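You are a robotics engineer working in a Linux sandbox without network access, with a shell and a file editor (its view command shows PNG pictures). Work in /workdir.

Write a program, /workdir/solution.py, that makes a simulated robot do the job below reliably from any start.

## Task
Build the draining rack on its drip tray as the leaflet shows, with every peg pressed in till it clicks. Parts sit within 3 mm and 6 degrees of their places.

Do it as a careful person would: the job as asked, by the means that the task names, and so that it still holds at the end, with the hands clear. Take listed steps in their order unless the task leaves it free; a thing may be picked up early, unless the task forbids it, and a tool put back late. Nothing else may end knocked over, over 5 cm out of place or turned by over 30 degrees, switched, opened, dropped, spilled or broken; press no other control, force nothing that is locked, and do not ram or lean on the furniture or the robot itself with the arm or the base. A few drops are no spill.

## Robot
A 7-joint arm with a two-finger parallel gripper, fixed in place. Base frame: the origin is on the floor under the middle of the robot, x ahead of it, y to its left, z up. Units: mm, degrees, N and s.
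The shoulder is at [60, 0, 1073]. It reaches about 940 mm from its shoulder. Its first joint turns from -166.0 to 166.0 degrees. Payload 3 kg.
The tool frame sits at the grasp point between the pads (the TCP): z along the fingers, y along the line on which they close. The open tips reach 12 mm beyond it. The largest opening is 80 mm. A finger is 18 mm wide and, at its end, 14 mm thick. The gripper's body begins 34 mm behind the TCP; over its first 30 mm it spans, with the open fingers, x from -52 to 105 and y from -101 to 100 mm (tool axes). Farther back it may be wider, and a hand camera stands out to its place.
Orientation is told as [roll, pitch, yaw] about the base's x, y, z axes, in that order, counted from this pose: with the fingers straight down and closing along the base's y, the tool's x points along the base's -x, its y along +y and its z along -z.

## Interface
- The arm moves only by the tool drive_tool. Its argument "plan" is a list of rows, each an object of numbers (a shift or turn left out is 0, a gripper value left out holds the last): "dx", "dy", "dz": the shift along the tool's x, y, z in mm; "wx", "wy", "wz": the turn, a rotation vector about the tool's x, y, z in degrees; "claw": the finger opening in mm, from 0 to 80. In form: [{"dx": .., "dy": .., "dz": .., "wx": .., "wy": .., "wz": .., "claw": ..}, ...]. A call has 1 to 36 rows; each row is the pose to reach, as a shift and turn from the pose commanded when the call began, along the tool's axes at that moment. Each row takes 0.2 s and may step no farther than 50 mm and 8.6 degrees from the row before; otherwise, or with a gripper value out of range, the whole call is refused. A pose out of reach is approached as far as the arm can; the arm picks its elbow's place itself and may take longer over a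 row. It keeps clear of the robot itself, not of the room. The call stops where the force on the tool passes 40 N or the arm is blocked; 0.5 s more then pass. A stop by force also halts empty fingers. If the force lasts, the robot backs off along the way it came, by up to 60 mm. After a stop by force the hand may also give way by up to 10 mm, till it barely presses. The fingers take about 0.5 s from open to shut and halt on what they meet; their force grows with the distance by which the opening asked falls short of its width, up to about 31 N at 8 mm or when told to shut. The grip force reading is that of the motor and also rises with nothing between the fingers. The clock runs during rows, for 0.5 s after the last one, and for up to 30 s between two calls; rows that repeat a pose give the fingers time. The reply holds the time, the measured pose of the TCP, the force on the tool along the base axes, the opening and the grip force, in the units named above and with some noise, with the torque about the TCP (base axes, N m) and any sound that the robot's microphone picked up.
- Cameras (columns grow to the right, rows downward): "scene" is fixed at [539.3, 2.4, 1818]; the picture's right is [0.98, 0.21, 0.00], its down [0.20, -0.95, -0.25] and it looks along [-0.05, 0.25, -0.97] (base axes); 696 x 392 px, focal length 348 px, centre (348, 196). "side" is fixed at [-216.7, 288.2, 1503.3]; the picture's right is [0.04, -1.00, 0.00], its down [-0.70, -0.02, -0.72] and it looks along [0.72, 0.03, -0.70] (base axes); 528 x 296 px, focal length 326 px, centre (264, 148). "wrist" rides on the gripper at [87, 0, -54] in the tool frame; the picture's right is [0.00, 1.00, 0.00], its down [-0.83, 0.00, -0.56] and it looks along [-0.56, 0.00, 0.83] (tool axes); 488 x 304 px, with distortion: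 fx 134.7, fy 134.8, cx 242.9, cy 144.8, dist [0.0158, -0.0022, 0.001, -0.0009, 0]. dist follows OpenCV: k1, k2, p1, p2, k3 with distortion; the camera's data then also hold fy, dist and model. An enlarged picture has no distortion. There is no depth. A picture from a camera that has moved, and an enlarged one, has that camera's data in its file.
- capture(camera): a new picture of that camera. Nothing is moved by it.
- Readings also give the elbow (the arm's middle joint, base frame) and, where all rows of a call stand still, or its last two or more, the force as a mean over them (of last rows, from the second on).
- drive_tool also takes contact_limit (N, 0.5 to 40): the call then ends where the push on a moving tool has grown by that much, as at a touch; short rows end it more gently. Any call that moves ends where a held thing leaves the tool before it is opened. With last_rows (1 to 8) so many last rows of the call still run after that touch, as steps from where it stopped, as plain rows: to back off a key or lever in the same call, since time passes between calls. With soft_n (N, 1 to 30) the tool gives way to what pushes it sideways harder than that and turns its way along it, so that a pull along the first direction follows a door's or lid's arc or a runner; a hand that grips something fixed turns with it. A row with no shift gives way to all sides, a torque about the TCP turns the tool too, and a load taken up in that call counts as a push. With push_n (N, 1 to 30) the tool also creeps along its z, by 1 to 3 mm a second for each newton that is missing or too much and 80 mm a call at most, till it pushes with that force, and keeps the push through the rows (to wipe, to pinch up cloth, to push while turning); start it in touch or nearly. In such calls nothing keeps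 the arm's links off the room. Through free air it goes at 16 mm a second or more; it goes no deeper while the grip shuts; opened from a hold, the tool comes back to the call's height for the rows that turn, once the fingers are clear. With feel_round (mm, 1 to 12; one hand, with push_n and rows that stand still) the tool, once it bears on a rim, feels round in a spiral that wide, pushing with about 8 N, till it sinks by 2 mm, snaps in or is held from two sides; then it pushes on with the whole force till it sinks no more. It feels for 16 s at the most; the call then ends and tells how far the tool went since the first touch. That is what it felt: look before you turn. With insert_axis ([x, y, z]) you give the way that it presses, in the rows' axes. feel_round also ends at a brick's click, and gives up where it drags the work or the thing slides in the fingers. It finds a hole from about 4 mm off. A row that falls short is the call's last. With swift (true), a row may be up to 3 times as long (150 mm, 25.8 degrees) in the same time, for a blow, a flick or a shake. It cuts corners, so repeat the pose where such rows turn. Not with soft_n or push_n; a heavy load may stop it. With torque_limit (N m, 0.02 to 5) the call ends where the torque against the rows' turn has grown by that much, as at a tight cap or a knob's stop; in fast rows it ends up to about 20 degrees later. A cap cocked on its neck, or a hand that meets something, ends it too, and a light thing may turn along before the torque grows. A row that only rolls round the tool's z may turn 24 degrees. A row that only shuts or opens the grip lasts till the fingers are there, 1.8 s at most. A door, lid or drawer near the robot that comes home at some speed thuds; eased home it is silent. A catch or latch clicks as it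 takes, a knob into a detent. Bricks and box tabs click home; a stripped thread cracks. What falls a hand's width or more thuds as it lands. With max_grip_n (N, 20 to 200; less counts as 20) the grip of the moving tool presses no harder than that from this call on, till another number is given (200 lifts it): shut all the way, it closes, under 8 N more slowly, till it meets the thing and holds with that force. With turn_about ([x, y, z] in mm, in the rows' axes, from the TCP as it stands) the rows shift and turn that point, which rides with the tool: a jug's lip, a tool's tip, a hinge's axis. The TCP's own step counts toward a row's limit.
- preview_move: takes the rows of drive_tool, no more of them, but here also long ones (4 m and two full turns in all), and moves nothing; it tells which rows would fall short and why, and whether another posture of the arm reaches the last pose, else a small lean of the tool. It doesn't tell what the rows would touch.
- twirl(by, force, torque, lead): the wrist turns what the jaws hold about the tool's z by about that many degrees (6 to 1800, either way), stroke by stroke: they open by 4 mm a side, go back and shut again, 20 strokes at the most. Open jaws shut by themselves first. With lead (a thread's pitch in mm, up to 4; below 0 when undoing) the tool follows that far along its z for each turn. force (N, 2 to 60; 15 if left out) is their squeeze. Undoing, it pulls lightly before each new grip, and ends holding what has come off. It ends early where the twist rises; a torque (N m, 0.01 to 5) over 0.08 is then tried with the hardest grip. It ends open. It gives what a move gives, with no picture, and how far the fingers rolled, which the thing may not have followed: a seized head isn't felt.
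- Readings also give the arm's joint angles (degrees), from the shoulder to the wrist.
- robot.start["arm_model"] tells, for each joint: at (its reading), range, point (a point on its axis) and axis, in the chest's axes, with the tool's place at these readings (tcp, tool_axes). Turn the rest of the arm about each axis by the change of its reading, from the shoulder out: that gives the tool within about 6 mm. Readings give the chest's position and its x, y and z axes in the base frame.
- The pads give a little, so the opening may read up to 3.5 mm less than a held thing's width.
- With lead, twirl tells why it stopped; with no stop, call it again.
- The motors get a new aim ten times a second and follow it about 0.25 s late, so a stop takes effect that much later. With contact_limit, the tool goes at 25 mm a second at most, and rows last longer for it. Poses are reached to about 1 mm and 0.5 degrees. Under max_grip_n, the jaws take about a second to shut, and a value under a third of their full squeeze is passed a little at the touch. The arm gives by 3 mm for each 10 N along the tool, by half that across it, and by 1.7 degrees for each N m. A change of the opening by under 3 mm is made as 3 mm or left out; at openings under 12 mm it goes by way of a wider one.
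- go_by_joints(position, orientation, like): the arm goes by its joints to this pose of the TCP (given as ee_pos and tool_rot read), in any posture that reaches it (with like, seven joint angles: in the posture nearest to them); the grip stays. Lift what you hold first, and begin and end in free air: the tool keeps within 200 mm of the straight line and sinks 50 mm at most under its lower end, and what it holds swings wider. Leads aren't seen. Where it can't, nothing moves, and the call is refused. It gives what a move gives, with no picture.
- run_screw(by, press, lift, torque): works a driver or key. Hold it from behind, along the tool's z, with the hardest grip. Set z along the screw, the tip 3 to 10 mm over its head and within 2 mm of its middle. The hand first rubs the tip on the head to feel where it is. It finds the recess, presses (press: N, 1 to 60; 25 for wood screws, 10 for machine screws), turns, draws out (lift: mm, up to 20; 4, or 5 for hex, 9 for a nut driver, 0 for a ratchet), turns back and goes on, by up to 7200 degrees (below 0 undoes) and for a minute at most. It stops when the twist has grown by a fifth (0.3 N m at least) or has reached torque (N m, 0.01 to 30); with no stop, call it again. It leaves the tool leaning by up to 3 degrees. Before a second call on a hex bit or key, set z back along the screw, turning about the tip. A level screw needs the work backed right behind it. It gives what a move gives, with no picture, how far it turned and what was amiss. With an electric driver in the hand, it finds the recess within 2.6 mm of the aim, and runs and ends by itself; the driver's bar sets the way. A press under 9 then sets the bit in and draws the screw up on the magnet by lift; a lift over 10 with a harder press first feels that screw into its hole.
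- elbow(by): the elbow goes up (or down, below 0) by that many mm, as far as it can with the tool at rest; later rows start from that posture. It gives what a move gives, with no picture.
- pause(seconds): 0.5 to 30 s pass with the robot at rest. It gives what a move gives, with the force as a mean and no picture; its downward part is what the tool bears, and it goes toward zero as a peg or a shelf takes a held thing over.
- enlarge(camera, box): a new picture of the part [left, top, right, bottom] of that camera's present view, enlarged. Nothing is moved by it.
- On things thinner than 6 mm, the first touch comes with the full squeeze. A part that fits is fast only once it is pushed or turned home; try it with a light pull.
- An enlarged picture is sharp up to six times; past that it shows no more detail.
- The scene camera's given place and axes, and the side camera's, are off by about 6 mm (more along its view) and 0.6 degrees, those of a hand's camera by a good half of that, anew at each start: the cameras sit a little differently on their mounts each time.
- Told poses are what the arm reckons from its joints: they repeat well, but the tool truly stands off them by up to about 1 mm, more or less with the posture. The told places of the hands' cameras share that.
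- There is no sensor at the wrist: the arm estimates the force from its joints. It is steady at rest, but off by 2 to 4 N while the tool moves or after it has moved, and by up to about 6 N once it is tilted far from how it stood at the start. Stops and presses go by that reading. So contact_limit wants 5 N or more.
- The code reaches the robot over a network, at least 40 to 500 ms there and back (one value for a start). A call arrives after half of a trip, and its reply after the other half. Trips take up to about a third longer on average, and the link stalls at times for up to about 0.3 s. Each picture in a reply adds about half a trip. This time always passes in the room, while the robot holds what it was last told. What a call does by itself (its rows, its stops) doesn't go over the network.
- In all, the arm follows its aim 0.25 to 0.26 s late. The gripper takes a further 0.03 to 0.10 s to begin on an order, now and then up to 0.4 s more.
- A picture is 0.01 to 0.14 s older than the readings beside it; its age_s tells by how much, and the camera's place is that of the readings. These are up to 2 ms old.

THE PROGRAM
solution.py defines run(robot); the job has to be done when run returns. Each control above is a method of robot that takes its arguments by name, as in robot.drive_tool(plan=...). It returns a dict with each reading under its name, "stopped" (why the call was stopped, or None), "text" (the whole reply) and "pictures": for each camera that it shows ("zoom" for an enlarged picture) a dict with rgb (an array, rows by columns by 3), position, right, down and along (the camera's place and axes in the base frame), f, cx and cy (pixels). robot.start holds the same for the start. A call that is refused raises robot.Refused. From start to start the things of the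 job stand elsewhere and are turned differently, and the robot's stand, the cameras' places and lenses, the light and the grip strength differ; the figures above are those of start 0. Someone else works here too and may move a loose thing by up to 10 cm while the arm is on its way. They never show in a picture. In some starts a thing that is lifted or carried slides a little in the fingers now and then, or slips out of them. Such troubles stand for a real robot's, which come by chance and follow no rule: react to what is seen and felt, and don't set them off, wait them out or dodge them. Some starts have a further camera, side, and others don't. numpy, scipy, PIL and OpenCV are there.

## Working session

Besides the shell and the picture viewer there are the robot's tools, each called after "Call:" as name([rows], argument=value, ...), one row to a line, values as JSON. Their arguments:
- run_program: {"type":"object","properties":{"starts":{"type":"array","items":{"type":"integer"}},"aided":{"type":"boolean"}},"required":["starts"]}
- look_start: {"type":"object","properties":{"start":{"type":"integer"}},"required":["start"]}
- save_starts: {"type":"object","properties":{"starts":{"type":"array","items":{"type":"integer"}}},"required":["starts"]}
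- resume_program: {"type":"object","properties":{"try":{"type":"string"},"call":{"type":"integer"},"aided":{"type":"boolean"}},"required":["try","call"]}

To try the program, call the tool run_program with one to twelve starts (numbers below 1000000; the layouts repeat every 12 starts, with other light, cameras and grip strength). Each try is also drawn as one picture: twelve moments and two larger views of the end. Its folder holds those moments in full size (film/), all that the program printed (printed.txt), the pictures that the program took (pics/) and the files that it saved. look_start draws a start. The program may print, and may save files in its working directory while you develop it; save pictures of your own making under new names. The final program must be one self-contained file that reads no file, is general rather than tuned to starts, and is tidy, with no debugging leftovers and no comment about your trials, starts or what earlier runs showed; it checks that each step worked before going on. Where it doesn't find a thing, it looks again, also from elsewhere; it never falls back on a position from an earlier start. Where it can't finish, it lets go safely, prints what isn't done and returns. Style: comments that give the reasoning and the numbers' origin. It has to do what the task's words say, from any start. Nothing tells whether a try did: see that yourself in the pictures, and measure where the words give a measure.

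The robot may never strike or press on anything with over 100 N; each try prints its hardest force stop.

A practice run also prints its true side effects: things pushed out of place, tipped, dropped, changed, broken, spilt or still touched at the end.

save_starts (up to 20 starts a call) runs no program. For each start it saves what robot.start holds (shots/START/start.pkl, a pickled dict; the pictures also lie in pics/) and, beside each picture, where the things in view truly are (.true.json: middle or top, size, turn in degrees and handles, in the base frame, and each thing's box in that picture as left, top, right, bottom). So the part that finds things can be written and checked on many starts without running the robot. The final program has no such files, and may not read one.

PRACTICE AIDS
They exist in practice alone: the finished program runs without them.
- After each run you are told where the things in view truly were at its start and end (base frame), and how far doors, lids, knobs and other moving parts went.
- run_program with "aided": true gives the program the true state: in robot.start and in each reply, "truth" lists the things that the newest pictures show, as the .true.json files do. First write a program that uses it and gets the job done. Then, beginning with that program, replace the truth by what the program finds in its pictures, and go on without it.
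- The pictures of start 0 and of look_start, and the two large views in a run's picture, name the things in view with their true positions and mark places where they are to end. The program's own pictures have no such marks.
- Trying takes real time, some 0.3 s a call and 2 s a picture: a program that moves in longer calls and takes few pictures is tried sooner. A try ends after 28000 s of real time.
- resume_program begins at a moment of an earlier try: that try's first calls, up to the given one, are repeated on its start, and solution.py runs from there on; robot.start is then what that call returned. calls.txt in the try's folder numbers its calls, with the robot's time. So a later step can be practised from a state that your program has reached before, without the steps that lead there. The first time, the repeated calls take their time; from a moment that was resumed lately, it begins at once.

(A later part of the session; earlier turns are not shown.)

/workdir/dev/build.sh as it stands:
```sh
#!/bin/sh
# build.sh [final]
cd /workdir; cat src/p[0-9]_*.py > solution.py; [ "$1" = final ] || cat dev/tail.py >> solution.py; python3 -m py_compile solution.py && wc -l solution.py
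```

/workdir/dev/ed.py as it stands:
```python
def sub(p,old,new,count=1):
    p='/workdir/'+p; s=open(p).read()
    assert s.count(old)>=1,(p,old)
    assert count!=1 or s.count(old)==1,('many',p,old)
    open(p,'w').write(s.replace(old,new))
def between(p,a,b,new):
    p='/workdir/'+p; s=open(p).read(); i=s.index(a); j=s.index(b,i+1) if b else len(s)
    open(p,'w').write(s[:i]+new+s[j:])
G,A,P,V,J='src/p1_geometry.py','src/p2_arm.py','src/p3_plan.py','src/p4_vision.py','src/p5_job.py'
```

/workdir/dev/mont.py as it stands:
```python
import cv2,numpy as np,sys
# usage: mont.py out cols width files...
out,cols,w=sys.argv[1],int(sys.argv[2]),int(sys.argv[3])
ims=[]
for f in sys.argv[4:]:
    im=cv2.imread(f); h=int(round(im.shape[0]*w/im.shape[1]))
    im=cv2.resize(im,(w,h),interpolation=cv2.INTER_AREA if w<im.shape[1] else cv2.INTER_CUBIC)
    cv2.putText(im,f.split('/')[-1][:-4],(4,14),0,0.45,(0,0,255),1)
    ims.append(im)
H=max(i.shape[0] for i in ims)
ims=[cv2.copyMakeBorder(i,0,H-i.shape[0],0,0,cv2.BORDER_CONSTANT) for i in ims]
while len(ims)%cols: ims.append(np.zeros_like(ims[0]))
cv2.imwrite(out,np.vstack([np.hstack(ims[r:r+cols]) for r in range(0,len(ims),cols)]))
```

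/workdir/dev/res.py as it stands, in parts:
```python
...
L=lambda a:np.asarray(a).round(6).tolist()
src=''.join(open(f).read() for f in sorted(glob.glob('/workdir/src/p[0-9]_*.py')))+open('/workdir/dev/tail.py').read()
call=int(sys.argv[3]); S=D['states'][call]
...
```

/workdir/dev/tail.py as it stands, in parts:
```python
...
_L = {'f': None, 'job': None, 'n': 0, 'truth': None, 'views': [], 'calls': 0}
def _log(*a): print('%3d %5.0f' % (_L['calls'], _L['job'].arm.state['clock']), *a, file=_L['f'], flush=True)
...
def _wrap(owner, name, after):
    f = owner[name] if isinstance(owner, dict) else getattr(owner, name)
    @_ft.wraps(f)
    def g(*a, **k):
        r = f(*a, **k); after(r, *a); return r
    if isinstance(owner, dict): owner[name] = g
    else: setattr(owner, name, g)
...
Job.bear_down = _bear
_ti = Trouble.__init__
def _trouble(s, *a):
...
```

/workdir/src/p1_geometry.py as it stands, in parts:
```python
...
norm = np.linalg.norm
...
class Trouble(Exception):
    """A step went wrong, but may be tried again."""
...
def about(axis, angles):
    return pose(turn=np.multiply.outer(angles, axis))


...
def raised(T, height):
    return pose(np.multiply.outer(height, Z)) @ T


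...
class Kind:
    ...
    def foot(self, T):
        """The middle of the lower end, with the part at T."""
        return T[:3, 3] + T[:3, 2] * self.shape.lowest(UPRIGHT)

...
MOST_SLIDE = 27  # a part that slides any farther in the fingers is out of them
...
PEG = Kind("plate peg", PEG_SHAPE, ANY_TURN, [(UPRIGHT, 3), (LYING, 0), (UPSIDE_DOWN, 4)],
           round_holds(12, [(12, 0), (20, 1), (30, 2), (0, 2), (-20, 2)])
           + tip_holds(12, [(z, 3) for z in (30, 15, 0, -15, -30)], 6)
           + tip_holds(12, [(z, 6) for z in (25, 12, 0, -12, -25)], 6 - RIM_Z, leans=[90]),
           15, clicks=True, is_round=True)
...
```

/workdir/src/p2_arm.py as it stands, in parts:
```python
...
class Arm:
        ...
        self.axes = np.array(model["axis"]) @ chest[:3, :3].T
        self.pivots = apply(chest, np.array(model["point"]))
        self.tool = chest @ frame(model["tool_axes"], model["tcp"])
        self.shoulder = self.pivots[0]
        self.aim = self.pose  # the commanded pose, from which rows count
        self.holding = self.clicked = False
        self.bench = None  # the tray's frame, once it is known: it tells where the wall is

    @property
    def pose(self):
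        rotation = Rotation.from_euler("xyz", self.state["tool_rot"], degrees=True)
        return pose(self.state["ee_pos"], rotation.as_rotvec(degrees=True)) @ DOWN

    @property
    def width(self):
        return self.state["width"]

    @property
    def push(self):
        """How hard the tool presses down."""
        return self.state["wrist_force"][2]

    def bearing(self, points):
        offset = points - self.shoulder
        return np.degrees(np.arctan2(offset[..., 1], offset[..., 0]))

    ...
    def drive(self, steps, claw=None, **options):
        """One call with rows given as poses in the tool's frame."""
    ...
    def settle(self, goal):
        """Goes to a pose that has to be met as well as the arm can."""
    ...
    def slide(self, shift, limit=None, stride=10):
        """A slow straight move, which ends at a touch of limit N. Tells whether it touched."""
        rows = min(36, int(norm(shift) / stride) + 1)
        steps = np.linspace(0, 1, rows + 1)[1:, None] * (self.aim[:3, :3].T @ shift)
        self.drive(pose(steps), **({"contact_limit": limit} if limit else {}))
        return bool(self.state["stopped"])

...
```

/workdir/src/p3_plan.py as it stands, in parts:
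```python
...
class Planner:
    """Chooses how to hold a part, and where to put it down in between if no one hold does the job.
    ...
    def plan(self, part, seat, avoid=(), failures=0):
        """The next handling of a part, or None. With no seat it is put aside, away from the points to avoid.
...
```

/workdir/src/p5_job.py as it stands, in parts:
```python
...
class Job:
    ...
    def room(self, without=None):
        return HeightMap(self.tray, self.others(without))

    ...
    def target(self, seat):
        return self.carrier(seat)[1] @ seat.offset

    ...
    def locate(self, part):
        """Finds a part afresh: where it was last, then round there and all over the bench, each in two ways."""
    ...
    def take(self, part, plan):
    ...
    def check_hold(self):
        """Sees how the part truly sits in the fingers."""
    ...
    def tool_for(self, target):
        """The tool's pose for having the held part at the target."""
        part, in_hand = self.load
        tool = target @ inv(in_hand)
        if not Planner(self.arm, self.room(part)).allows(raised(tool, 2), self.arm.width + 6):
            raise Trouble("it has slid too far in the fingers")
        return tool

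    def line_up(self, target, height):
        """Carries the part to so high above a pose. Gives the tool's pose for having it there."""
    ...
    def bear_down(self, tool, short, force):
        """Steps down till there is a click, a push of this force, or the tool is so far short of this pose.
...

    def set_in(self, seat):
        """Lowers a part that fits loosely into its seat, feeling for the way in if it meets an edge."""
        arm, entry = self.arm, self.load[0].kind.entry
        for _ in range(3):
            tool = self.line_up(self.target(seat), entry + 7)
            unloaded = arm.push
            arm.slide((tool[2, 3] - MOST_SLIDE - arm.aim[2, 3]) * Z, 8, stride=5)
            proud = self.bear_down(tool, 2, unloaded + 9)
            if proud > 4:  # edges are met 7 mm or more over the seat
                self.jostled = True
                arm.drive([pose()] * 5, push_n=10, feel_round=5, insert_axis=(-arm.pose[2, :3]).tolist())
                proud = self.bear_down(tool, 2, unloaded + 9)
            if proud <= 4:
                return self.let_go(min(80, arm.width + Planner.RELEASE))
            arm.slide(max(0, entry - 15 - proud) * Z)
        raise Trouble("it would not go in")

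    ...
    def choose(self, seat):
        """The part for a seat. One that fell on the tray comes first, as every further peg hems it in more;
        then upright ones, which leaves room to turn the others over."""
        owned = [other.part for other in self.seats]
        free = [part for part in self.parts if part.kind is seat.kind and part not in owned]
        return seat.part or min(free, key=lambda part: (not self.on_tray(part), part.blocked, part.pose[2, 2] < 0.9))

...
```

```bash
cd /workdir/dev; cat > exp_w.py <<'E'
def experiment(job):
    arm = job.arm; seat = job.seats[7]; part = job.choose(seat)
    job.locate(part); target = job.target(seat)
    job.take(part, Planner(arm, job.room(part)).plan(part, target))
    tool = job.line_up(target, 19)
    R = about(Z, arm.bearing(target[:3, 3]))[:3, :3]
    def st():
        f = (PEG.foot(arm.pose @ job.load[1]) - PEG.foot(target)) @ R
        return '(%.1f %.1f d%.1f F%s)' % (f[0], f[1], 15 - f[2], ((np.array(arm.state['wrist_force']) - F0) @ R).round().astype(int).tolist())
    for off in [(0, 0), (1, 0), (-1, 0), (2, 0), (-2, 0), (0, 2), (0, -2), (1.5, 0), (-1.5, 0), (0, 1.3), (0, -1.3), (3, 0), (-3, 0), (0, 3), (0, -3)]:
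        arm.settle(raised(pose(R @ (*off, 0)) @ tool, 19)); F0 = np.array(arm.state['wrist_force']); out = [st()]
        job.bear_down(tool, 9.5, F0[2] + 12); out.append(st())
        if arm.pose[2, 3] - tool[2, 3] > 10:
            a = np.radians(np.arange(0, 361, 45)); ring = np.c_[np.cos(a), np.sin(a), 0 * a] * 1.6
            arm.drive(pose(np.vstack([ring, (0, 0, 0)]))); out += ['wiggle', st()]
        arm.slide((tool[2, 3] + 19 - arm.aim[2, 3]) * Z, stride=4)
        before = job.load[1]; job.check_hold(); tool = job.tool_for(target)
        t = [t for t in _L['truth'] if t['name'] == 'plate peg']; t = min(t, key=lambda t: norm(arm.pose[:3, 3] - t['centre']))
        print(off, *out, 'tilt', t['tilt'], 'dz %.1f' % (job.load[1] - before)[2, 3])
E
python3 res.py 029_start4810 exp_w.py 290
```

```text
(no output)
```

Call:
resume_program(try="029_start4810", call=290, aided=true)

```text
start 4810: the program ran to its end; ended at 460 s after 147 calls; force stops 0; side effects: rack peg5 is still touched; picture: runs/030_start4810/film.png
truly, at the start (base frame, mm): short bearer middle [361.0, 389.0, 758.0], turned 45.0 degrees; short bearer middle [322.0, 428.0, 758.0], turned 45.0 degrees; peg rail middle [297.0, 481.0, 758.0], turned 45.0 degrees; peg rail middle [258.0, 520.0, 758.0], turned 45.0 degrees; cutlery pot middle [817.0, -59.0, 790.0], turned 60.0 degrees; cutlery divider middle [665.0, -93.0, 799.0], turned -89.0 degrees; plate peg middle [608.0, 14.0, 785.0], turned -45.0 degrees; plate peg middle [647.0, 53.0, 785.0], turned -45.0 degrees; plate peg middle [686.0, 92.0, 785.0], turned -45.0 degrees; plate peg middle [725.0, 131.0, 785.0], turned -45.0 degrees; plate peg middle [643.0, -21.0, 785.0], turned -45.0 degrees; plate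 peg middle [682.0, 18.0, 785.0], turned -45.0 degrees; plate peg middle [721.0, 57.0, 785.0], turned -45.0 degrees; plate peg middle [760.0, 95.0, 785.0], turned -45.0 degrees; tall glass peg middle [764.0, 170.0, 810.0], turned -45.0 degrees; tall glass peg middle [799.0, 134.0, 810.0], turned -45.0 degrees
truly, at the end (base frame, mm): short bearer middle [564.0, 235.0, 765.0], turned 45.0 degrees; short bearer middle [434.0, 364.0, 766.0], turned 45.0 degrees; peg rail middle [529.0, 329.0, 786.0], turned -45.0 degrees; peg rail middle [469.0, 270.0, 778.0], turned -45.0 degrees; cutlery pot middle [817.0, -59.0, 790.0], turned 60.0 degrees; cutlery divider middle [665.0, -93.0, 799.0], turned -89.0 degrees; plate peg middle [484.0, 375.0, 820.0], turned 0.0 degrees; plate peg middle [543.0, 316.0, 825.0], turned -78.0 degrees; plate peg middle [686.0, 92.0, 785.0], turned -45.0 degrees; plate peg middle [725.0, 131.0, 785.0], turned -45.0 degrees; plate peg middle [513.0, 345.0, 822.0], turned 135.0 degrees; plate peg middle [575.0, 285.0, 834.0], turned -75.0 degrees; plate peg middle [721.0, 57.0, 785.0], turned -45.0 degrees; plate peg middle [760.0, 95.0, 785.0], turned -45.0 degrees; tall glass peg middle [764.0, 170.0, 810.0], turned -45.0 degrees; tall glass peg middle [799.0, 134.0, 810.0], turned -45.0 degrees
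(0, 0) (0.3 -0.2 d-4.1 F[0, 0, 0]) (0.4 -0.4 d2.5 F[-5, -1, 13]) wiggle (-0.4 0.3 d8.8 F[-2, -1, 2]) tilt 1 dz -1.1
(1, 0) (0.9 0.4 d-3.4 F[0, 0, 0]) (0.9 -0.6 d9.2 F[-2, -3, 3]) tilt 2 dz 0.2
(-1, 0) (-0.6 0.0 d-4.8 F[0, 0, 0]) (-0.3 -0.3 d5.9 F[0, 0, 2]) tilt 2 dz 0.1
(2, 0) (2.1 0.7 d-3.3 F[0, 0, 0]) (2.5 0.3 d3.0 F[-3, -3, 12]) wiggle (3.2 0.3 d3.2 F[-1, -2, 12]) tilt 2 dz -0.2
(-2, 0) (-1.8 -0.0 d-3.9 F[0, 0, 0]) (-1.9 -0.3 d5.9 F[2, -1, 1]) tilt 2 dz 0.1
(0, 2) (-0.6 1.7 d-3.4 F[0, 0, 0]) (0.4 0.8 d9.5 F[0, -1, 4]) tilt 2 dz -0.1
(0, -2) (-0.4 -2.0 d-3.7 F[0, 0, 0]) (-0.1 -1.3 d6.0 F[-1, 0, 0]) tilt 2 dz 0.0
(1.5, 0) (1.6 -0.4 d-3.1 F[0, 0, 0]) (0.7 -0.6 d8.2 F[-2, -1, 1]) tilt 3 dz -0.1
(-1.5, 0) (-1.4 -0.4 d-3.5 F[0, 0, 0]) (-1.2 -0.3 d6.7 F[0, -1, 1]) tilt 2 dz 0.1
(0, 1.3) (-0.4 1.5 d-3.3 F[0, 0, 0]) (-0.3 0.6 d8.5 F[0, -2, 2]) tilt 3 dz -0.1
(0, -1.3) (-0.4 -0.0 d-3.6 F[0, 0, 0]) (-0.3 -0.2 d5.9 F[1, -2, 0]) tilt 3 dz 0.1
(3, 0) (3.0 0.2 d-3.4 F[0, 0, 0]) (4.4 0.3 d2.9 F[-3, 0, 16]) wiggle (5.5 0.0 d3.3 F[-1, 0, 16]) tilt 4 dz -0.4
(-3, 0) (-3.0 -0.8 d-3.7 F[0, 0, 0]) (-1.1 -0.3 d3.8 F[0, 0, 13]) wiggle (-0.7 -0.3 d3.9 F[0, 1, 13]) tilt 4 dz -0.2
(0, 3) (0.3 1.8 d-3.4 F[0, 0, 0]) (-0.0 1.0 d8.4 F[0, -2, 1]) tilt 3 dz 0.0
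(0, -3) (-0.4 -1.8 d-3.6 F[0, 0, 0]) (-0.6 -2.4 d6.2 F[0, -1, 1]) tilt 3 dz 0.0
```

```bash
cd /workdir/dev; python3 - <<'E'
from ed import *
sub(J, '''    def set_in(self, seat):''', '''    def rock(self, tool, short, pull):
        """Shifts the pressing hand a little to each side, first the way it is pulled, till it drops so far.

        That frees a peg which friction keeps hanging on its chamfer. Tells whether it dropped.
        """
        arm, start = self.arm, self.arm.aim
        ways = about(Z, np.degrees(np.arctan2(pull[1], pull[0])) + np.array([0, 90, 180, 270]))[:, :3, 0]
        for shift in (*(1.7 * ways), np.zeros(3)):
            arm.slide(shift + (start - arm.aim)[:3, 3])
            if arm.pose[2, 3] - tool[2, 3] < short:
                return True
        return False

    def set_in(self, seat):''')
sub(J, '''            unloaded = arm.push
            # The catch begins 5 mm short of the seat.
            if self.bear_down(tool, 7, unloaded + 15) < entry - 6 and straight:
                self.bear_down(tool, -MOST_SLIDE, unloaded + 24)
''', '''            unloaded = arm.force
            entered = (self.bear_down(tool, 7, unloaded[2] + 12) < entry - 5.5  # the catch begins 5 short of the seat
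                       or self.rock(tool, entry - 5.5, arm.force - unloaded))
            if entered and straight:
                self.bear_down(tool, -MOST_SLIDE, unloaded[2] + 24)
''')
sub(A, '''    @property
    def push(self):
        """How hard the tool presses down."""
        return self.state["wrist_force"][2]
''', '''    @property
    def force(self):
        return np.array(self.state["wrist_force"])

    @property
    def push(self):
        """How hard the tool presses down."""
        return self.force[2]
''')
sub('dev/tail.py', '''_ti = Trouble.__init__''', '''_wrap(Job, 'rock', lambda r, s, tool, short, pull: _log('  ROCK', r, pull @ about(Z, s.arm.bearing(tool[:3, 3]))[:3, :3], 'left %.1f' % (s.arm.pose[2, 3] - tool[2, 3])))
_ti = Trouble.__init__''')
import re
t=open('/workdir/dev/tail.py').read(); t=re.sub(r"_DROP = \{.*\}\n", "_DROP = {}\n_DROP0 = {'bearer': .1, 'rail': .1, 'plate peg': .4, 'tall peg': .5, 'pot': .5, 'divider': .5}\n", t, 1); open('/workdir/dev/tail.py','w').write(t)
E
./build.sh
```

```text
2134 solution.py
<stdin>:42: DeprecationWarning: 'count' is passed as positional argument
```

Call:
run_program(starts=[7200,7201,7203,7205,7206,7208], aided=true)

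```text
start 7200: the program ran to its end; ended at 870 s after 594 calls; force stops 0; side effects: none; picture: runs/031_start7200/film.png
truly, at the start (base frame, mm): short bearer middle [463.0, 209.0, 758.0], turned -41.0 degrees; short bearer middle [412.0, 467.0, 758.0], turned -129.0 degrees; peg rail middle [332.0, 516.0, 758.0], turned 45.0 degrees; peg rail middle [227.0, 596.0, 740.0], turned 45.0 degrees; cutlery pot middle [573.0, 44.0, 790.0], turned 45.0 degrees; cutlery divider middle [855.0, -1.0, 799.0], turned -140.0 degrees; plate peg middle [643.0, 49.0, 785.0], turned -45.0 degrees; plate peg middle [682.0, 88.0, 785.0], turned -45.0 degrees; plate peg middle [721.0, 127.0, 785.0], turned -45.0 degrees; plate peg middle [760.0, 166.0, 785.0], turned -45.0 degrees; plate peg middle [679.0, 14.0, 785.0], turned -45.0 degrees; plate peg middle [718.0, 53.0, 785.0], turned -45.0 degrees; plate peg middle [757.0, 92.0, 785.0], turned -45.0 degrees; plate peg middle [796.0, 131.0, 785.0], turned -45.0 degrees; tall glass peg middle [799.0, 205.0, 810.0], turned -45.0 degrees; tall glass peg middle [834.0, 170.0, 810.0], turned -45.0 degrees
truly, at the end (base frame, mm): short bearer middle [599.0, 271.0, 765.0], turned 45.0 degrees; short bearer middle [469.0, 402.0, 765.0], turned -135.0 degrees; peg rail middle [564.0, 367.0, 777.0], turned -45.0 degrees; peg rail middle [505.0, 307.0, 777.0], turned -45.0 degrees; cutlery pot middle [688.0, 245.0, 797.0], turned 55.0 degrees; cutlery divider middle [688.0, 245.0, 810.0], turned -138.0 degrees; plate peg middle [520.0, 412.0, 816.0], turned -4.0 degrees; plate peg middle [579.0, 352.0, 815.0], turned -35.0 degrees; plate peg middle [460.0, 352.0, 815.0], turned -10.0 degrees; plate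 peg middle [520.0, 293.0, 815.0], turned 31.0 degrees; plate peg middle [549.0, 382.0, 815.0], turned -90.0 degrees; plate peg middle [609.0, 322.0, 815.0], turned -78.0 degrees; plate peg middle [490.0, 322.0, 815.0], turned 6.0 degrees; plate peg middle [549.0, 263.0, 815.0], turned -132.0 degrees; tall glass peg middle [601.0, 192.0, 817.0], turned -30.0 degrees; tall glass peg middle [636.0, 158.0, 817.0], turned -57.0 degrees
The rack is built, and every peg has clicked.

start 7201: the program ran to its end; ended at 614 s after 550 calls; force stops 0; side effects: none; picture: runs/031_start7201/film.png
truly, at the start (base frame, mm): short bearer middle [325.0, 566.0, 758.0], turned 45.0 degrees; short bearer middle [286.0, 605.0, 758.0], turned 45.0 degrees; peg rail middle [262.0, 658.0, 758.0], turned 45.0 degrees; peg rail middle [145.0, 665.0, 758.0], turned -107.0 degrees; cutlery pot middle [873.0, 253.0, 790.0], turned 102.0 degrees; cutlery divider middle [711.0, 166.0, 799.0], turned 122.0 degrees; plate peg middle [573.0, 191.0, 785.0], turned -45.0 degrees; plate peg middle [612.0, 230.0, 785.0], turned -45.0 degrees; plate peg middle [651.0, 269.0, 785.0], turned -45.0 degrees; plate peg middle [689.0, 308.0, 785.0], turned -45.0 degrees; plate peg middle [608.0, 156.0, 785.0], turned -45.0 degrees; plate peg middle [647.0, 194.0, 785.0], turned -45.0 degrees; plate peg middle [686.0, 233.0, 785.0], turned -45.0 degrees; plate peg middle [725.0, 272.0, 785.0], turned -45.0 degrees; tall glass peg middle [728.0, 346.0, 810.0], turned -45.0 degrees; tall glass peg middle [764.0, 311.0, 810.0], turned -45.0 degrees
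truly, at the end (base frame, mm): short bearer middle [398.0, 543.0, 765.0], turned 45.0 degrees; short bearer middle [529.0, 413.0, 765.0], turned 45.0 degrees; peg rail middle [494.0, 508.0, 777.0], turned 135.0 degrees; peg rail middle [434.0, 448.0, 777.0], turned -45.0 degrees; cutlery pot middle [618.0, 386.0, 797.0], turned 100.0 degrees; cutlery divider middle [617.0, 386.0, 810.0], turned 134.0 degrees; plate peg middle [449.0, 552.0, 815.0], turned -6.0 degrees; plate peg middle [509.0, 493.0, 815.0], turned 5.0 degrees; plate peg middle [390.0, 493.0, 815.0], turned 15.0 degrees; plate peg middle [449.0, 434.0, 816.0], turned 30.0 degrees; plate peg middle [479.0, 523.0, 815.0], turned 15.0 degrees; plate peg middle [538.0, 463.0, 815.0], turned 11.0 degrees; plate peg middle [419.0, 463.0, 815.0], turned -108.0 degrees; plate peg middle [479.0, 404.0, 815.0], turned -6.0 degrees; tall glass peg middle [531.0, 332.0, 817.0], turned -27.0 degrees; tall glass peg middle [565.0, 298.0, 817.0], turned -71.0 degrees
The rack is built, and every peg has clicked.

start 7203: the program ran to its end; ended at 2257 s after 1187 calls; force stops 0; side effects: none; picture: runs/031_start7203/film.png
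truly, at the start (base frame, mm): short bearer middle [396.0, 566.0, 758.0], turned 45.0 degrees; short bearer middle [357.0, 605.0, 758.0], turned 45.0 degrees; peg rail middle [322.0, 702.0, 758.0], turned 30.0 degrees; peg rail middle [358.0, 450.0, 758.0], turned 133.0 degrees; cutlery pot middle [568.0, 213.0, 790.0], turned -14.0 degrees; cutlery divider middle [783.0, 176.0, 799.0], turned -87.0 degrees; plate peg middle [643.0, 191.0, 785.0], turned -45.0 degrees; plate peg middle [682.0, 230.0, 785.0], turned -45.0 degrees; plate peg middle [721.0, 269.0, 785.0], turned -45.0 degrees; plate peg middle [760.0, 308.0, 785.0], turned -45.0 degrees; plate peg middle [679.0, 156.0, 785.0], turned -45.0 degrees; plate peg middle [718.0, 194.0, 785.0], turned -45.0 degrees; plate peg middle [757.0, 233.0, 785.0], turned -45.0 degrees; plate peg middle [796.0, 272.0, 785.0], turned -45.0 degrees; tall glass peg middle [799.0, 346.0, 810.0], turned -45.0 degrees; tall glass peg middle [834.0, 311.0, 810.0], turned -45.0 degrees
truly, at the end (base frame, mm): short bearer middle [470.0, 543.0, 765.0], turned 45.0 degrees; short bearer middle [600.0, 413.0, 765.0], turned 45.0 degrees; peg rail middle [506.0, 448.0, 777.0], turned 135.0 degrees; peg rail middle [565.0, 508.0, 777.0], turned 135.0 degrees; cutlery pot middle [689.0, 389.0, 797.0], turned 115.0 degrees; cutlery divider middle [286.0, 529.0, 799.0], turned 135.0 degrees; plate peg middle [520.0, 553.0, 815.0], turned -2.0 degrees; plate peg middle [580.0, 493.0, 815.0], turned 56.0 degrees; plate peg middle [461.0, 492.0, 815.0], turned 7.0 degrees; plate peg middle [521.0, 433.0, 815.0], turned 35.0 degrees; plate peg middle [550.0, 523.0, 815.0], turned 30.0 degrees; plate peg middle [610.0, 464.0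, 815.0], turned -62.0 degrees; plate peg middle [491.0, 463.0, 815.0], turned 56.0 degrees; plate peg middle [550.0, 404.0, 815.0], turned -21.0 degrees; tall glass peg middle [799.0, 347.0, 810.0], turned -45.0 degrees; tall glass peg middle [834.0, 311.0, 810.0], turned -45.0 degrees
pot: it is not seen in its place
divider: it would not go in
divider: it would not go in
divider: it would not go in
divider: it would not go in
divider: it would not go in
divider: it would not go in
divider: it would not go in
divider: it would not go in
divider: it would not go in
divider: it would not go in
Stopped: a divider could not be brought to its place
Not in place: 1 x divider, 2 x tall peg

start 7205: the program ran to its end; ended at 833 s after 593 calls; force stops 0; side effects: none; picture: runs/031_start7205/film.png
truly, at the start (base frame, mm): short bearer middle [342.0, 250.0, 758.0], turned 143.0 degrees; short bearer middle [251.0, 499.0, 758.0], turned 45.0 degrees; peg rail middle [197.0, 520.0, 758.0], turned 46.0 degrees; peg rail middle [122.0, 624.0, 743.0], turned -136.0 degrees; cutlery pot middle [827.0, 90.0, 790.0], turned -90.0 degrees; cutlery divider middle [801.0, -51.0, 749.0], turned -147.0 degrees; plate peg middle [537.0, 85.0, 785.0], turned -45.0 degrees; plate peg middle [576.0, 124.0, 785.0], turned -45.0 degrees; plate peg middle [615.0, 163.0, 785.0], turned -45.0 degrees; plate peg middle [654.0, 202.0, 785.0], turned -45.0 degrees; plate peg middle [573.0, 49.0, 785.0], turned -45.0 degrees; plate peg middle [612.0, 88.0, 785.0], turned -45.0 degrees; plate peg middle [651.0, 127.0, 785.0], turned -45.0 degrees; plate peg middle [689.0, 166.0, 785.0], turned -45.0 degrees; tall glass peg middle [693.0, 240.0, 810.0], turned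 -45.0 degrees; tall glass peg middle [728.0, 205.0, 810.0], turned -45.0 degrees
truly, at the end (base frame, mm): short bearer middle [364.0, 436.0, 765.0], turned -135.0 degrees; short bearer middle [494.0, 306.0, 765.0], turned 45.0 degrees; peg rail middle [458.0, 401.0, 777.0], turned 135.0 degrees; peg rail middle [399.0, 341.0, 777.0], turned -45.0 degrees; cutlery pot middle [582.0, 280.0, 797.0], turned -81.0 degrees; cutlery divider middle [581.0, 279.0, 810.0], turned 45.0 degrees; plate peg middle [413.0, 446.0, 815.0], turned 21.0 degrees; plate peg middle [473.0, 386.0, 815.0], turned 16.0 degrees; plate peg middle [355.0, 386.0, 815.0], turned -61.0 degrees; plate peg middle [414.0, 326.0, 815.0], turned -48.0 degrees; plate peg middle [443.0, 416.0, 815.0], turned 11.0 degrees; plate peg middle [502.0, 357.0, 815.0], turned -113.0 degrees; plate peg middle [384.0, 356.0, 815.0], turned -87.0 degrees; plate peg middle [444.0, 297.0, 815.0], turned -45.0 degrees; tall glass peg middle [495.0, 226.0, 817.0], turned -18.0 degrees; tall glass peg middle [530.0, 192.0, 817.0], turned -63.0 degrees
The rack is built, and every peg has clicked.

start 7206: the program ran to its end; ended at 635 s after 568 calls; force stops 0; side effects: none; picture: runs/031_start7206/film.png
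truly, at the start (base frame, mm): short bearer middle [391.0, 323.0, 758.0], turned -39.0 degrees; short bearer middle [357.0, 534.0, 758.0], turned 45.0 degrees; peg rail middle [332.0, 587.0, 758.0], turned 45.0 degrees; peg rail middle [262.0, 619.0, 758.0], turned 65.0 degrees; cutlery pot middle [921.0, 120.0, 790.0], turned -43.0 degrees; cutlery divider middle [739.0, -28.0, 799.0], turned 57.0 degrees; plate peg middle [643.0, 120.0, 785.0], turned -45.0 degrees; plate peg middle [682.0, 159.0, 785.0], turned -45.0 degrees; plate peg middle [721.0, 198.0, 785.0], turned -45.0 degrees; plate peg middle [760.0, 237.0, 785.0], turned -45.0 degrees; plate peg middle [679.0, 85.0, 785.0], turned -45.0 degrees; plate peg middle [718.0, 124.0, 785.0], turned -45.0 degrees; plate peg middle [757.0, 163.0, 785.0], turned -45.0 degrees; plate peg middle [796.0, 202.0, 785.0], turned -45.0 degrees; tall glass peg middle [799.0, 276.0, 810.0], turned -45.0 degrees; tall glass peg middle [834.0, 240.0, 810.0], turned -45.0 degrees
truly, at the end (base frame, mm): short bearer middle [470.0, 472.0, 765.0], turned -135.0 degrees; short bearer middle [600.0, 342.0, 765.0], turned 45.0 degrees; peg rail middle [565.0, 437.0, 777.0], turned -45.0 degrees; peg rail middle [505.0, 377.0, 777.0], turned -45.0 degrees; cutlery pot middle [688.0, 316.0, 797.0], turned 10.0 degrees; cutlery divider middle [687.0, 316.0, 810.0], turned 44.0 degrees; plate peg middle [520.0, 482.0, 815.0], turned -11.0 degrees; plate peg middle [579.0, 422.0, 815.0], turned -59.0 degrees; plate peg middle [460.0, 422.0, 815.0], turned -17.0 degrees; plate peg middle [520.0, 362.0, 815.0], turned 41.0 degrees; plate peg middle [550.0, 452.0, 815.0], turned -100.0 degrees; plate peg middle [609.0, 392.0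, 815.0], turned -84.0 degrees; plate peg middle [490.0, 392.0, 815.0], turned -88.0 degrees; plate peg middle [550.0, 333.0, 815.0], turned -30.0 degrees; tall glass peg middle [601.0, 262.0, 817.0], turned -19.0 degrees; tall glass peg middle [636.0, 228.0, 817.0], turned -62.0 degrees
bearer: it is no longer where it was
The rack is built, and every peg has clicked.

start 7208: the program ran to its end; ended at 622 s after 550 calls; force stops 0; side effects: none; picture: runs/031_start7208/film.png
truly, at the start (base frame, mm): short bearer middle [431.0, 530.0, 758.0], turned 45.0 degrees; short bearer middle [456.0, 308.0, 758.0], turned -32.0 degrees; peg rail middle [368.0, 622.0, 758.0], turned 45.0 degrees; peg rail middle [277.0, 614.0, 758.0], turned -136.0 degrees; cutlery pot middle [853.0, 163.0, 790.0], turned -14.0 degrees; cutlery divider middle [768.0, 75.0, 799.0], turned 116.0 degrees; plate peg middle [679.0, 156.0, 785.0], turned -45.0 degrees; plate peg middle [718.0, 194.0, 785.0], turned -45.0 degrees; plate peg middle [757.0, 233.0, 785.0], turned -45.0 degrees; plate peg middle [796.0, 272.0, 785.0], turned -45.0 degrees; plate peg middle [714.0, 120.0, 785.0], turned -45.0 degrees; plate peg middle [753.0, 159.0, 785.0], turned -45.0 degrees; plate peg middle [792.0, 198.0, 785.0], turned -45.0 degrees; plate peg middle [831.0, 237.0, 785.0], turned -45.0 degrees; tall glass peg middle [834.0, 311.0, 810.0], turned -45.0 degrees; tall glass peg middle [870.0, 276.0, 810.0], turned -45.0 degrees
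truly, at the end (base frame, mm): short bearer middle [504.0, 506.0, 765.0], turned 45.0 degrees; short bearer middle [634.0, 376.0, 765.0], turned 45.0 degrees; peg rail middle [599.0, 471.0, 777.0], turned -45.0 degrees; peg rail middle [540.0, 411.0, 777.0], turned 135.0 degrees; cutlery pot middle [723.0, 351.0, 797.0], turned -10.0 degrees; cutlery divider middle [722.0, 351.0, 810.0], turned 132.0 degrees; plate peg middle [555.0, 515.0, 815.0], turned -14.0 degrees; plate peg middle [614.0, 456.0, 815.0], turned -46.0 degrees; plate peg middle [495.0, 455.0, 815.0], turned -19.0 degrees; plate peg middle [554.0, 396.0, 815.0], turned 39.0 degrees; plate peg middle [584.0, 486.0, 815.0], turned -42.0 degrees; plate peg middle [644.0, 426.0, 815.0], turned -29.0 degrees; plate peg middle [525.0, 426.0, 815.0], turned 15.0 degrees; plate peg middle [584.0, 366.0, 815.0], turned -32.0 degrees; tall glass peg middle [636.0, 296.0, 817.0], turned -20.0 degrees; tall glass peg middle [671.0, 262.0, 817.0], turned -4.0 degrees
The rack is built, and every peg has clicked.
```

```bash
cd /workdir; awk '/BRING pot/{f=1} f' runs/031_start7203/log.txt | grep -v SQUARE | sed -E "s/ +/ /g; s/-0\.0/0/g; s/, /,/g" | cut -c1-170 | head -48
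```

```text
405 633 BRING pot seat 12
411 642 see pot True [ 211.6 -162. 38. ] up[0,0,1.0] s0.86 d0.87 n986 c0.78 ERR[-0.5 0.4 0.1] tilt 0/0 v035_pot
412 642 PLAN pot lean 0>0 grip [ 0. 0. 20.] open 79 FINAL [173. 45. 45.] up[0.0,0.0,1.0]
423 660 hold d [-0.1 0.7 -0.1] [0.2 0. 0. ] s0.50 d0.50 fits76 n 435 w 53.6 ERR[24.4 6.8 19.3] tilt 0/38 EXP[24.4 6.1 19.2] tilt 0/38 v036_hold
425 663 ['contact_limit'] z 834.7 F [-0.3,0.4,1.5] w 53.6 ['TOUCH']
427 666 [] z 833.1 F [0.1,1.5,7.0] w 53.6 []
428 667 [] z 832.7 F [1.9,1.2,10.3] w 53.6 []
429 668 [] z 831.8 F [3.5,0.9,12.6] w 53.6 []
430 670 ['push_n','feel_round','insert_axis'] z 812.2 F [-1.9,-0.7,2.0] w 53.6 ['the tool went since the first touch: [4.4,4.3,-19.5]','stopped in row 5: it sank and bear
437 690 TRAY [-0.2 1.1 0. ] ['0.76'] v037_tray
441 695 see pot False [173.2 44.9 45. ] up[01,0.01,1.0] s0.45 d0.47 n993 c0.28 ERR[31.2 7.7 5.1] tilt 0/70 v038_pot
445 700 see pot False [172.9 45.3 45. ] up[0,0.0,1.0] s0.45 d0.47 n1019 c0.29 ERR[31.4 8.2 5.1] tilt 0/70 v039_pot
449 709 see pot False [173. 44.8 45. ] up[0,0.0,1.0] s0.46 d0.45 n1008 c0.31 ERR[31.1 7.8 5.1] tilt 0/70 v040_pot
449 709 TROUBLE ('it is not seen in its place',) [226.2 32.6 194.6] up[0.0,0.0,-1.0] [31.1,42.1,-5.2,74.7,4.2,63.5,53.7] ['0.46']
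453 715 TRAY [-0. 0. 0.] ['0.75'] v041_tray
457 720 see pot False [184.9 49.9 37.9] up[0,0,1.0] s0.47 d0.47 n972 c0.28 ERR[43. 2.9 -1.9] tilt 0/70 v042_pot
461 725 cands pot [('0.42',[148,-70,52]),('0.39',[151,-70,44])]
469 738 see pot False [158.3 -78.7 20.5] up[-1.0,0.0,0.0] s0.58 d0.56 n856 c0.56 ERR[-66.8 -69. -19.4] tilt 90/70 v043_pot
473 742 cands pot [('0.40',[112,-46,83])]
477 749 see pot False [ 99.6 -50.5 45. ] up[0,0,-1.0] s0.52 d0.54 n277 c0.38 ERR[-88.3 -7.6 5.1] tilt 180/70 v044_pot
489 766 cands pot [('0.59',[158,18,38])]
493 774 see pot True [157. 18.8 38. ] up[-0.92,0.06,-0.38] s0.79 d0.80 n401 c0.71 ERR[ 1.4 0.8 -1.9] tilt 112/70 v045_pot
494 774 PLAN pot lean 7>15 grip [ -0. -0. -30.] open 79 VIA [-210. -140. 20.5] up[-1.0,0.0,0.0]
506 797 hold d [-0.1 -0.2 -0.9] [ 0. 0.7 -0.1] s0.89 d0.88 fits1 n 251 w 53.9 ERR[ 1.1 -0.8 -1.1] tilt 89/93 EXP[ 1. -0.4 -1.9] tilt 90/93 v046_hold
508 799 ['contact_limit'] z 771.8 F [1.1,-1.2,2.5] w 53.9 ['TOUCH']
515 811 TRAY [-0. 0. 0.] ['0.91'] v047_tray
519 817 see pot True [-212.2 -136.7 20.5] up[-1.0,0.0,0.0] s0.80 d0.76 n475 c0.58 ERR[-0.4 0.5 -0.4] tilt 90/90 v048_pot
520 817 PLAN pot lean 50>40 grip [-0. 0. 28.] open 79 FINAL [173. 45. 45.] up[0.0,0.0,1.0]
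533 846 hold d [1.4 0.5 2.5] [-0.1 -0.3 0. ] s0.83 d0.80 fits1 n 212 w 54.2 ERR[-0.7 0.7 -1.7] tilt 0/180 EXP[-0.5 -0.1 1.1] tilt 0/180 v049_hold
535 847 ['contact_limit'] z 825.9 F [1.3,0.3,2.0] w 54.2 ['TOUCH']
542 860 see pot True [173.3 44.9 45. ] up[0,0,1.0] s0.67 d0.70 n993 c0.56 ERR[-0.6 -0.4 0.1] tilt 0/180 v050_pot
542 860 BRING divider seat 13
546 865 see divider True [389.7 -37.1 47.3] up[0,0.01,1.0] s0.95 d0.95 n375 c0.86 ERR[0. 0.4 0.4] tilt 1/0 v051_divider
547 865 PLAN divider lean 1>0 grip [-0. -0. 47.] open 38 FINAL [173.3 44.9 58. ] up[0.0,0.0,1.0]
558 882 hold d [-0.5 -0.1 -0. ] [ 0. -0.1 -0.2] s0.96 d0.95 fits1 n 143 w 12.8 ERR[0.7 0.4 0.3] tilt 0/1 EXP[0.2 0.2 0.3] tilt 0/1 v052_hold
560 884 ['contact_limit'] z 943.7 F [-0.6,1.1,3.1] w 12.8 ['TOUCH']
561 886 [] z 943.6 F [0.3,1.1,6.5] w 12.8 []
562 887 [] z 943.5 F [-0.2,0.0,9.0] w 12.8 []
563 888 [] z 943.5 F [-0.6,-0.7,13.0] w 12.8 []
564 890 ['push_n','feel_round','insert_axis'] z 943.6 F [3.0,-0.3,9.0] w 12.8 ['the tool went since the first touch: [-3.6,-4.4,0.3]']
565 907 [] z 943.7 F [1.8,-0.2,12.5] w 12.8 []
566 908 [] z 943.7 F [1.6,-0.1,12.6] w 12.8 []
569 912 hold d [-1.8 0.5 -0.3] [ 0. -1.1 -2.5] s0.93 d0.92 fits1 n 137 w 12.8 ERR[0.2 1.2 0. ] tilt 1/1 EXP[-0.7 -0.5 -0.3] tilt 0/1 v053_hold
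571 914 ['contact_limit'] z 943.2 F [-0.3,0.3,2.7] w 12.8 ['TOUCH']
572 916 [] z 943.1 F [-1.0,-0.2,6.7] w 12.8 []
573 917 [] z 943.0 F [-1.5,-0.6,9.9] w 12.8 []
574 918 [] z 943.1 F [-2.0,-0.9,13.0] w 12.8 []
575 919 ['push_n','feel_round','insert_axis'] z 943.2 F [-1.5,-0.8,10.4] w 13.0 ['the tool went since the first touch: [-1.8,5.1,0.2]']
```

```bash
cd /workdir; python3 dev/mont.py dev/a.png 2 740 runs/031_start7203/v03[56]_*.jpg runs/031_start7203/v04[569]_*.jpg runs/031_start7203/v050_*.jpg
```

```text
(no output)
```

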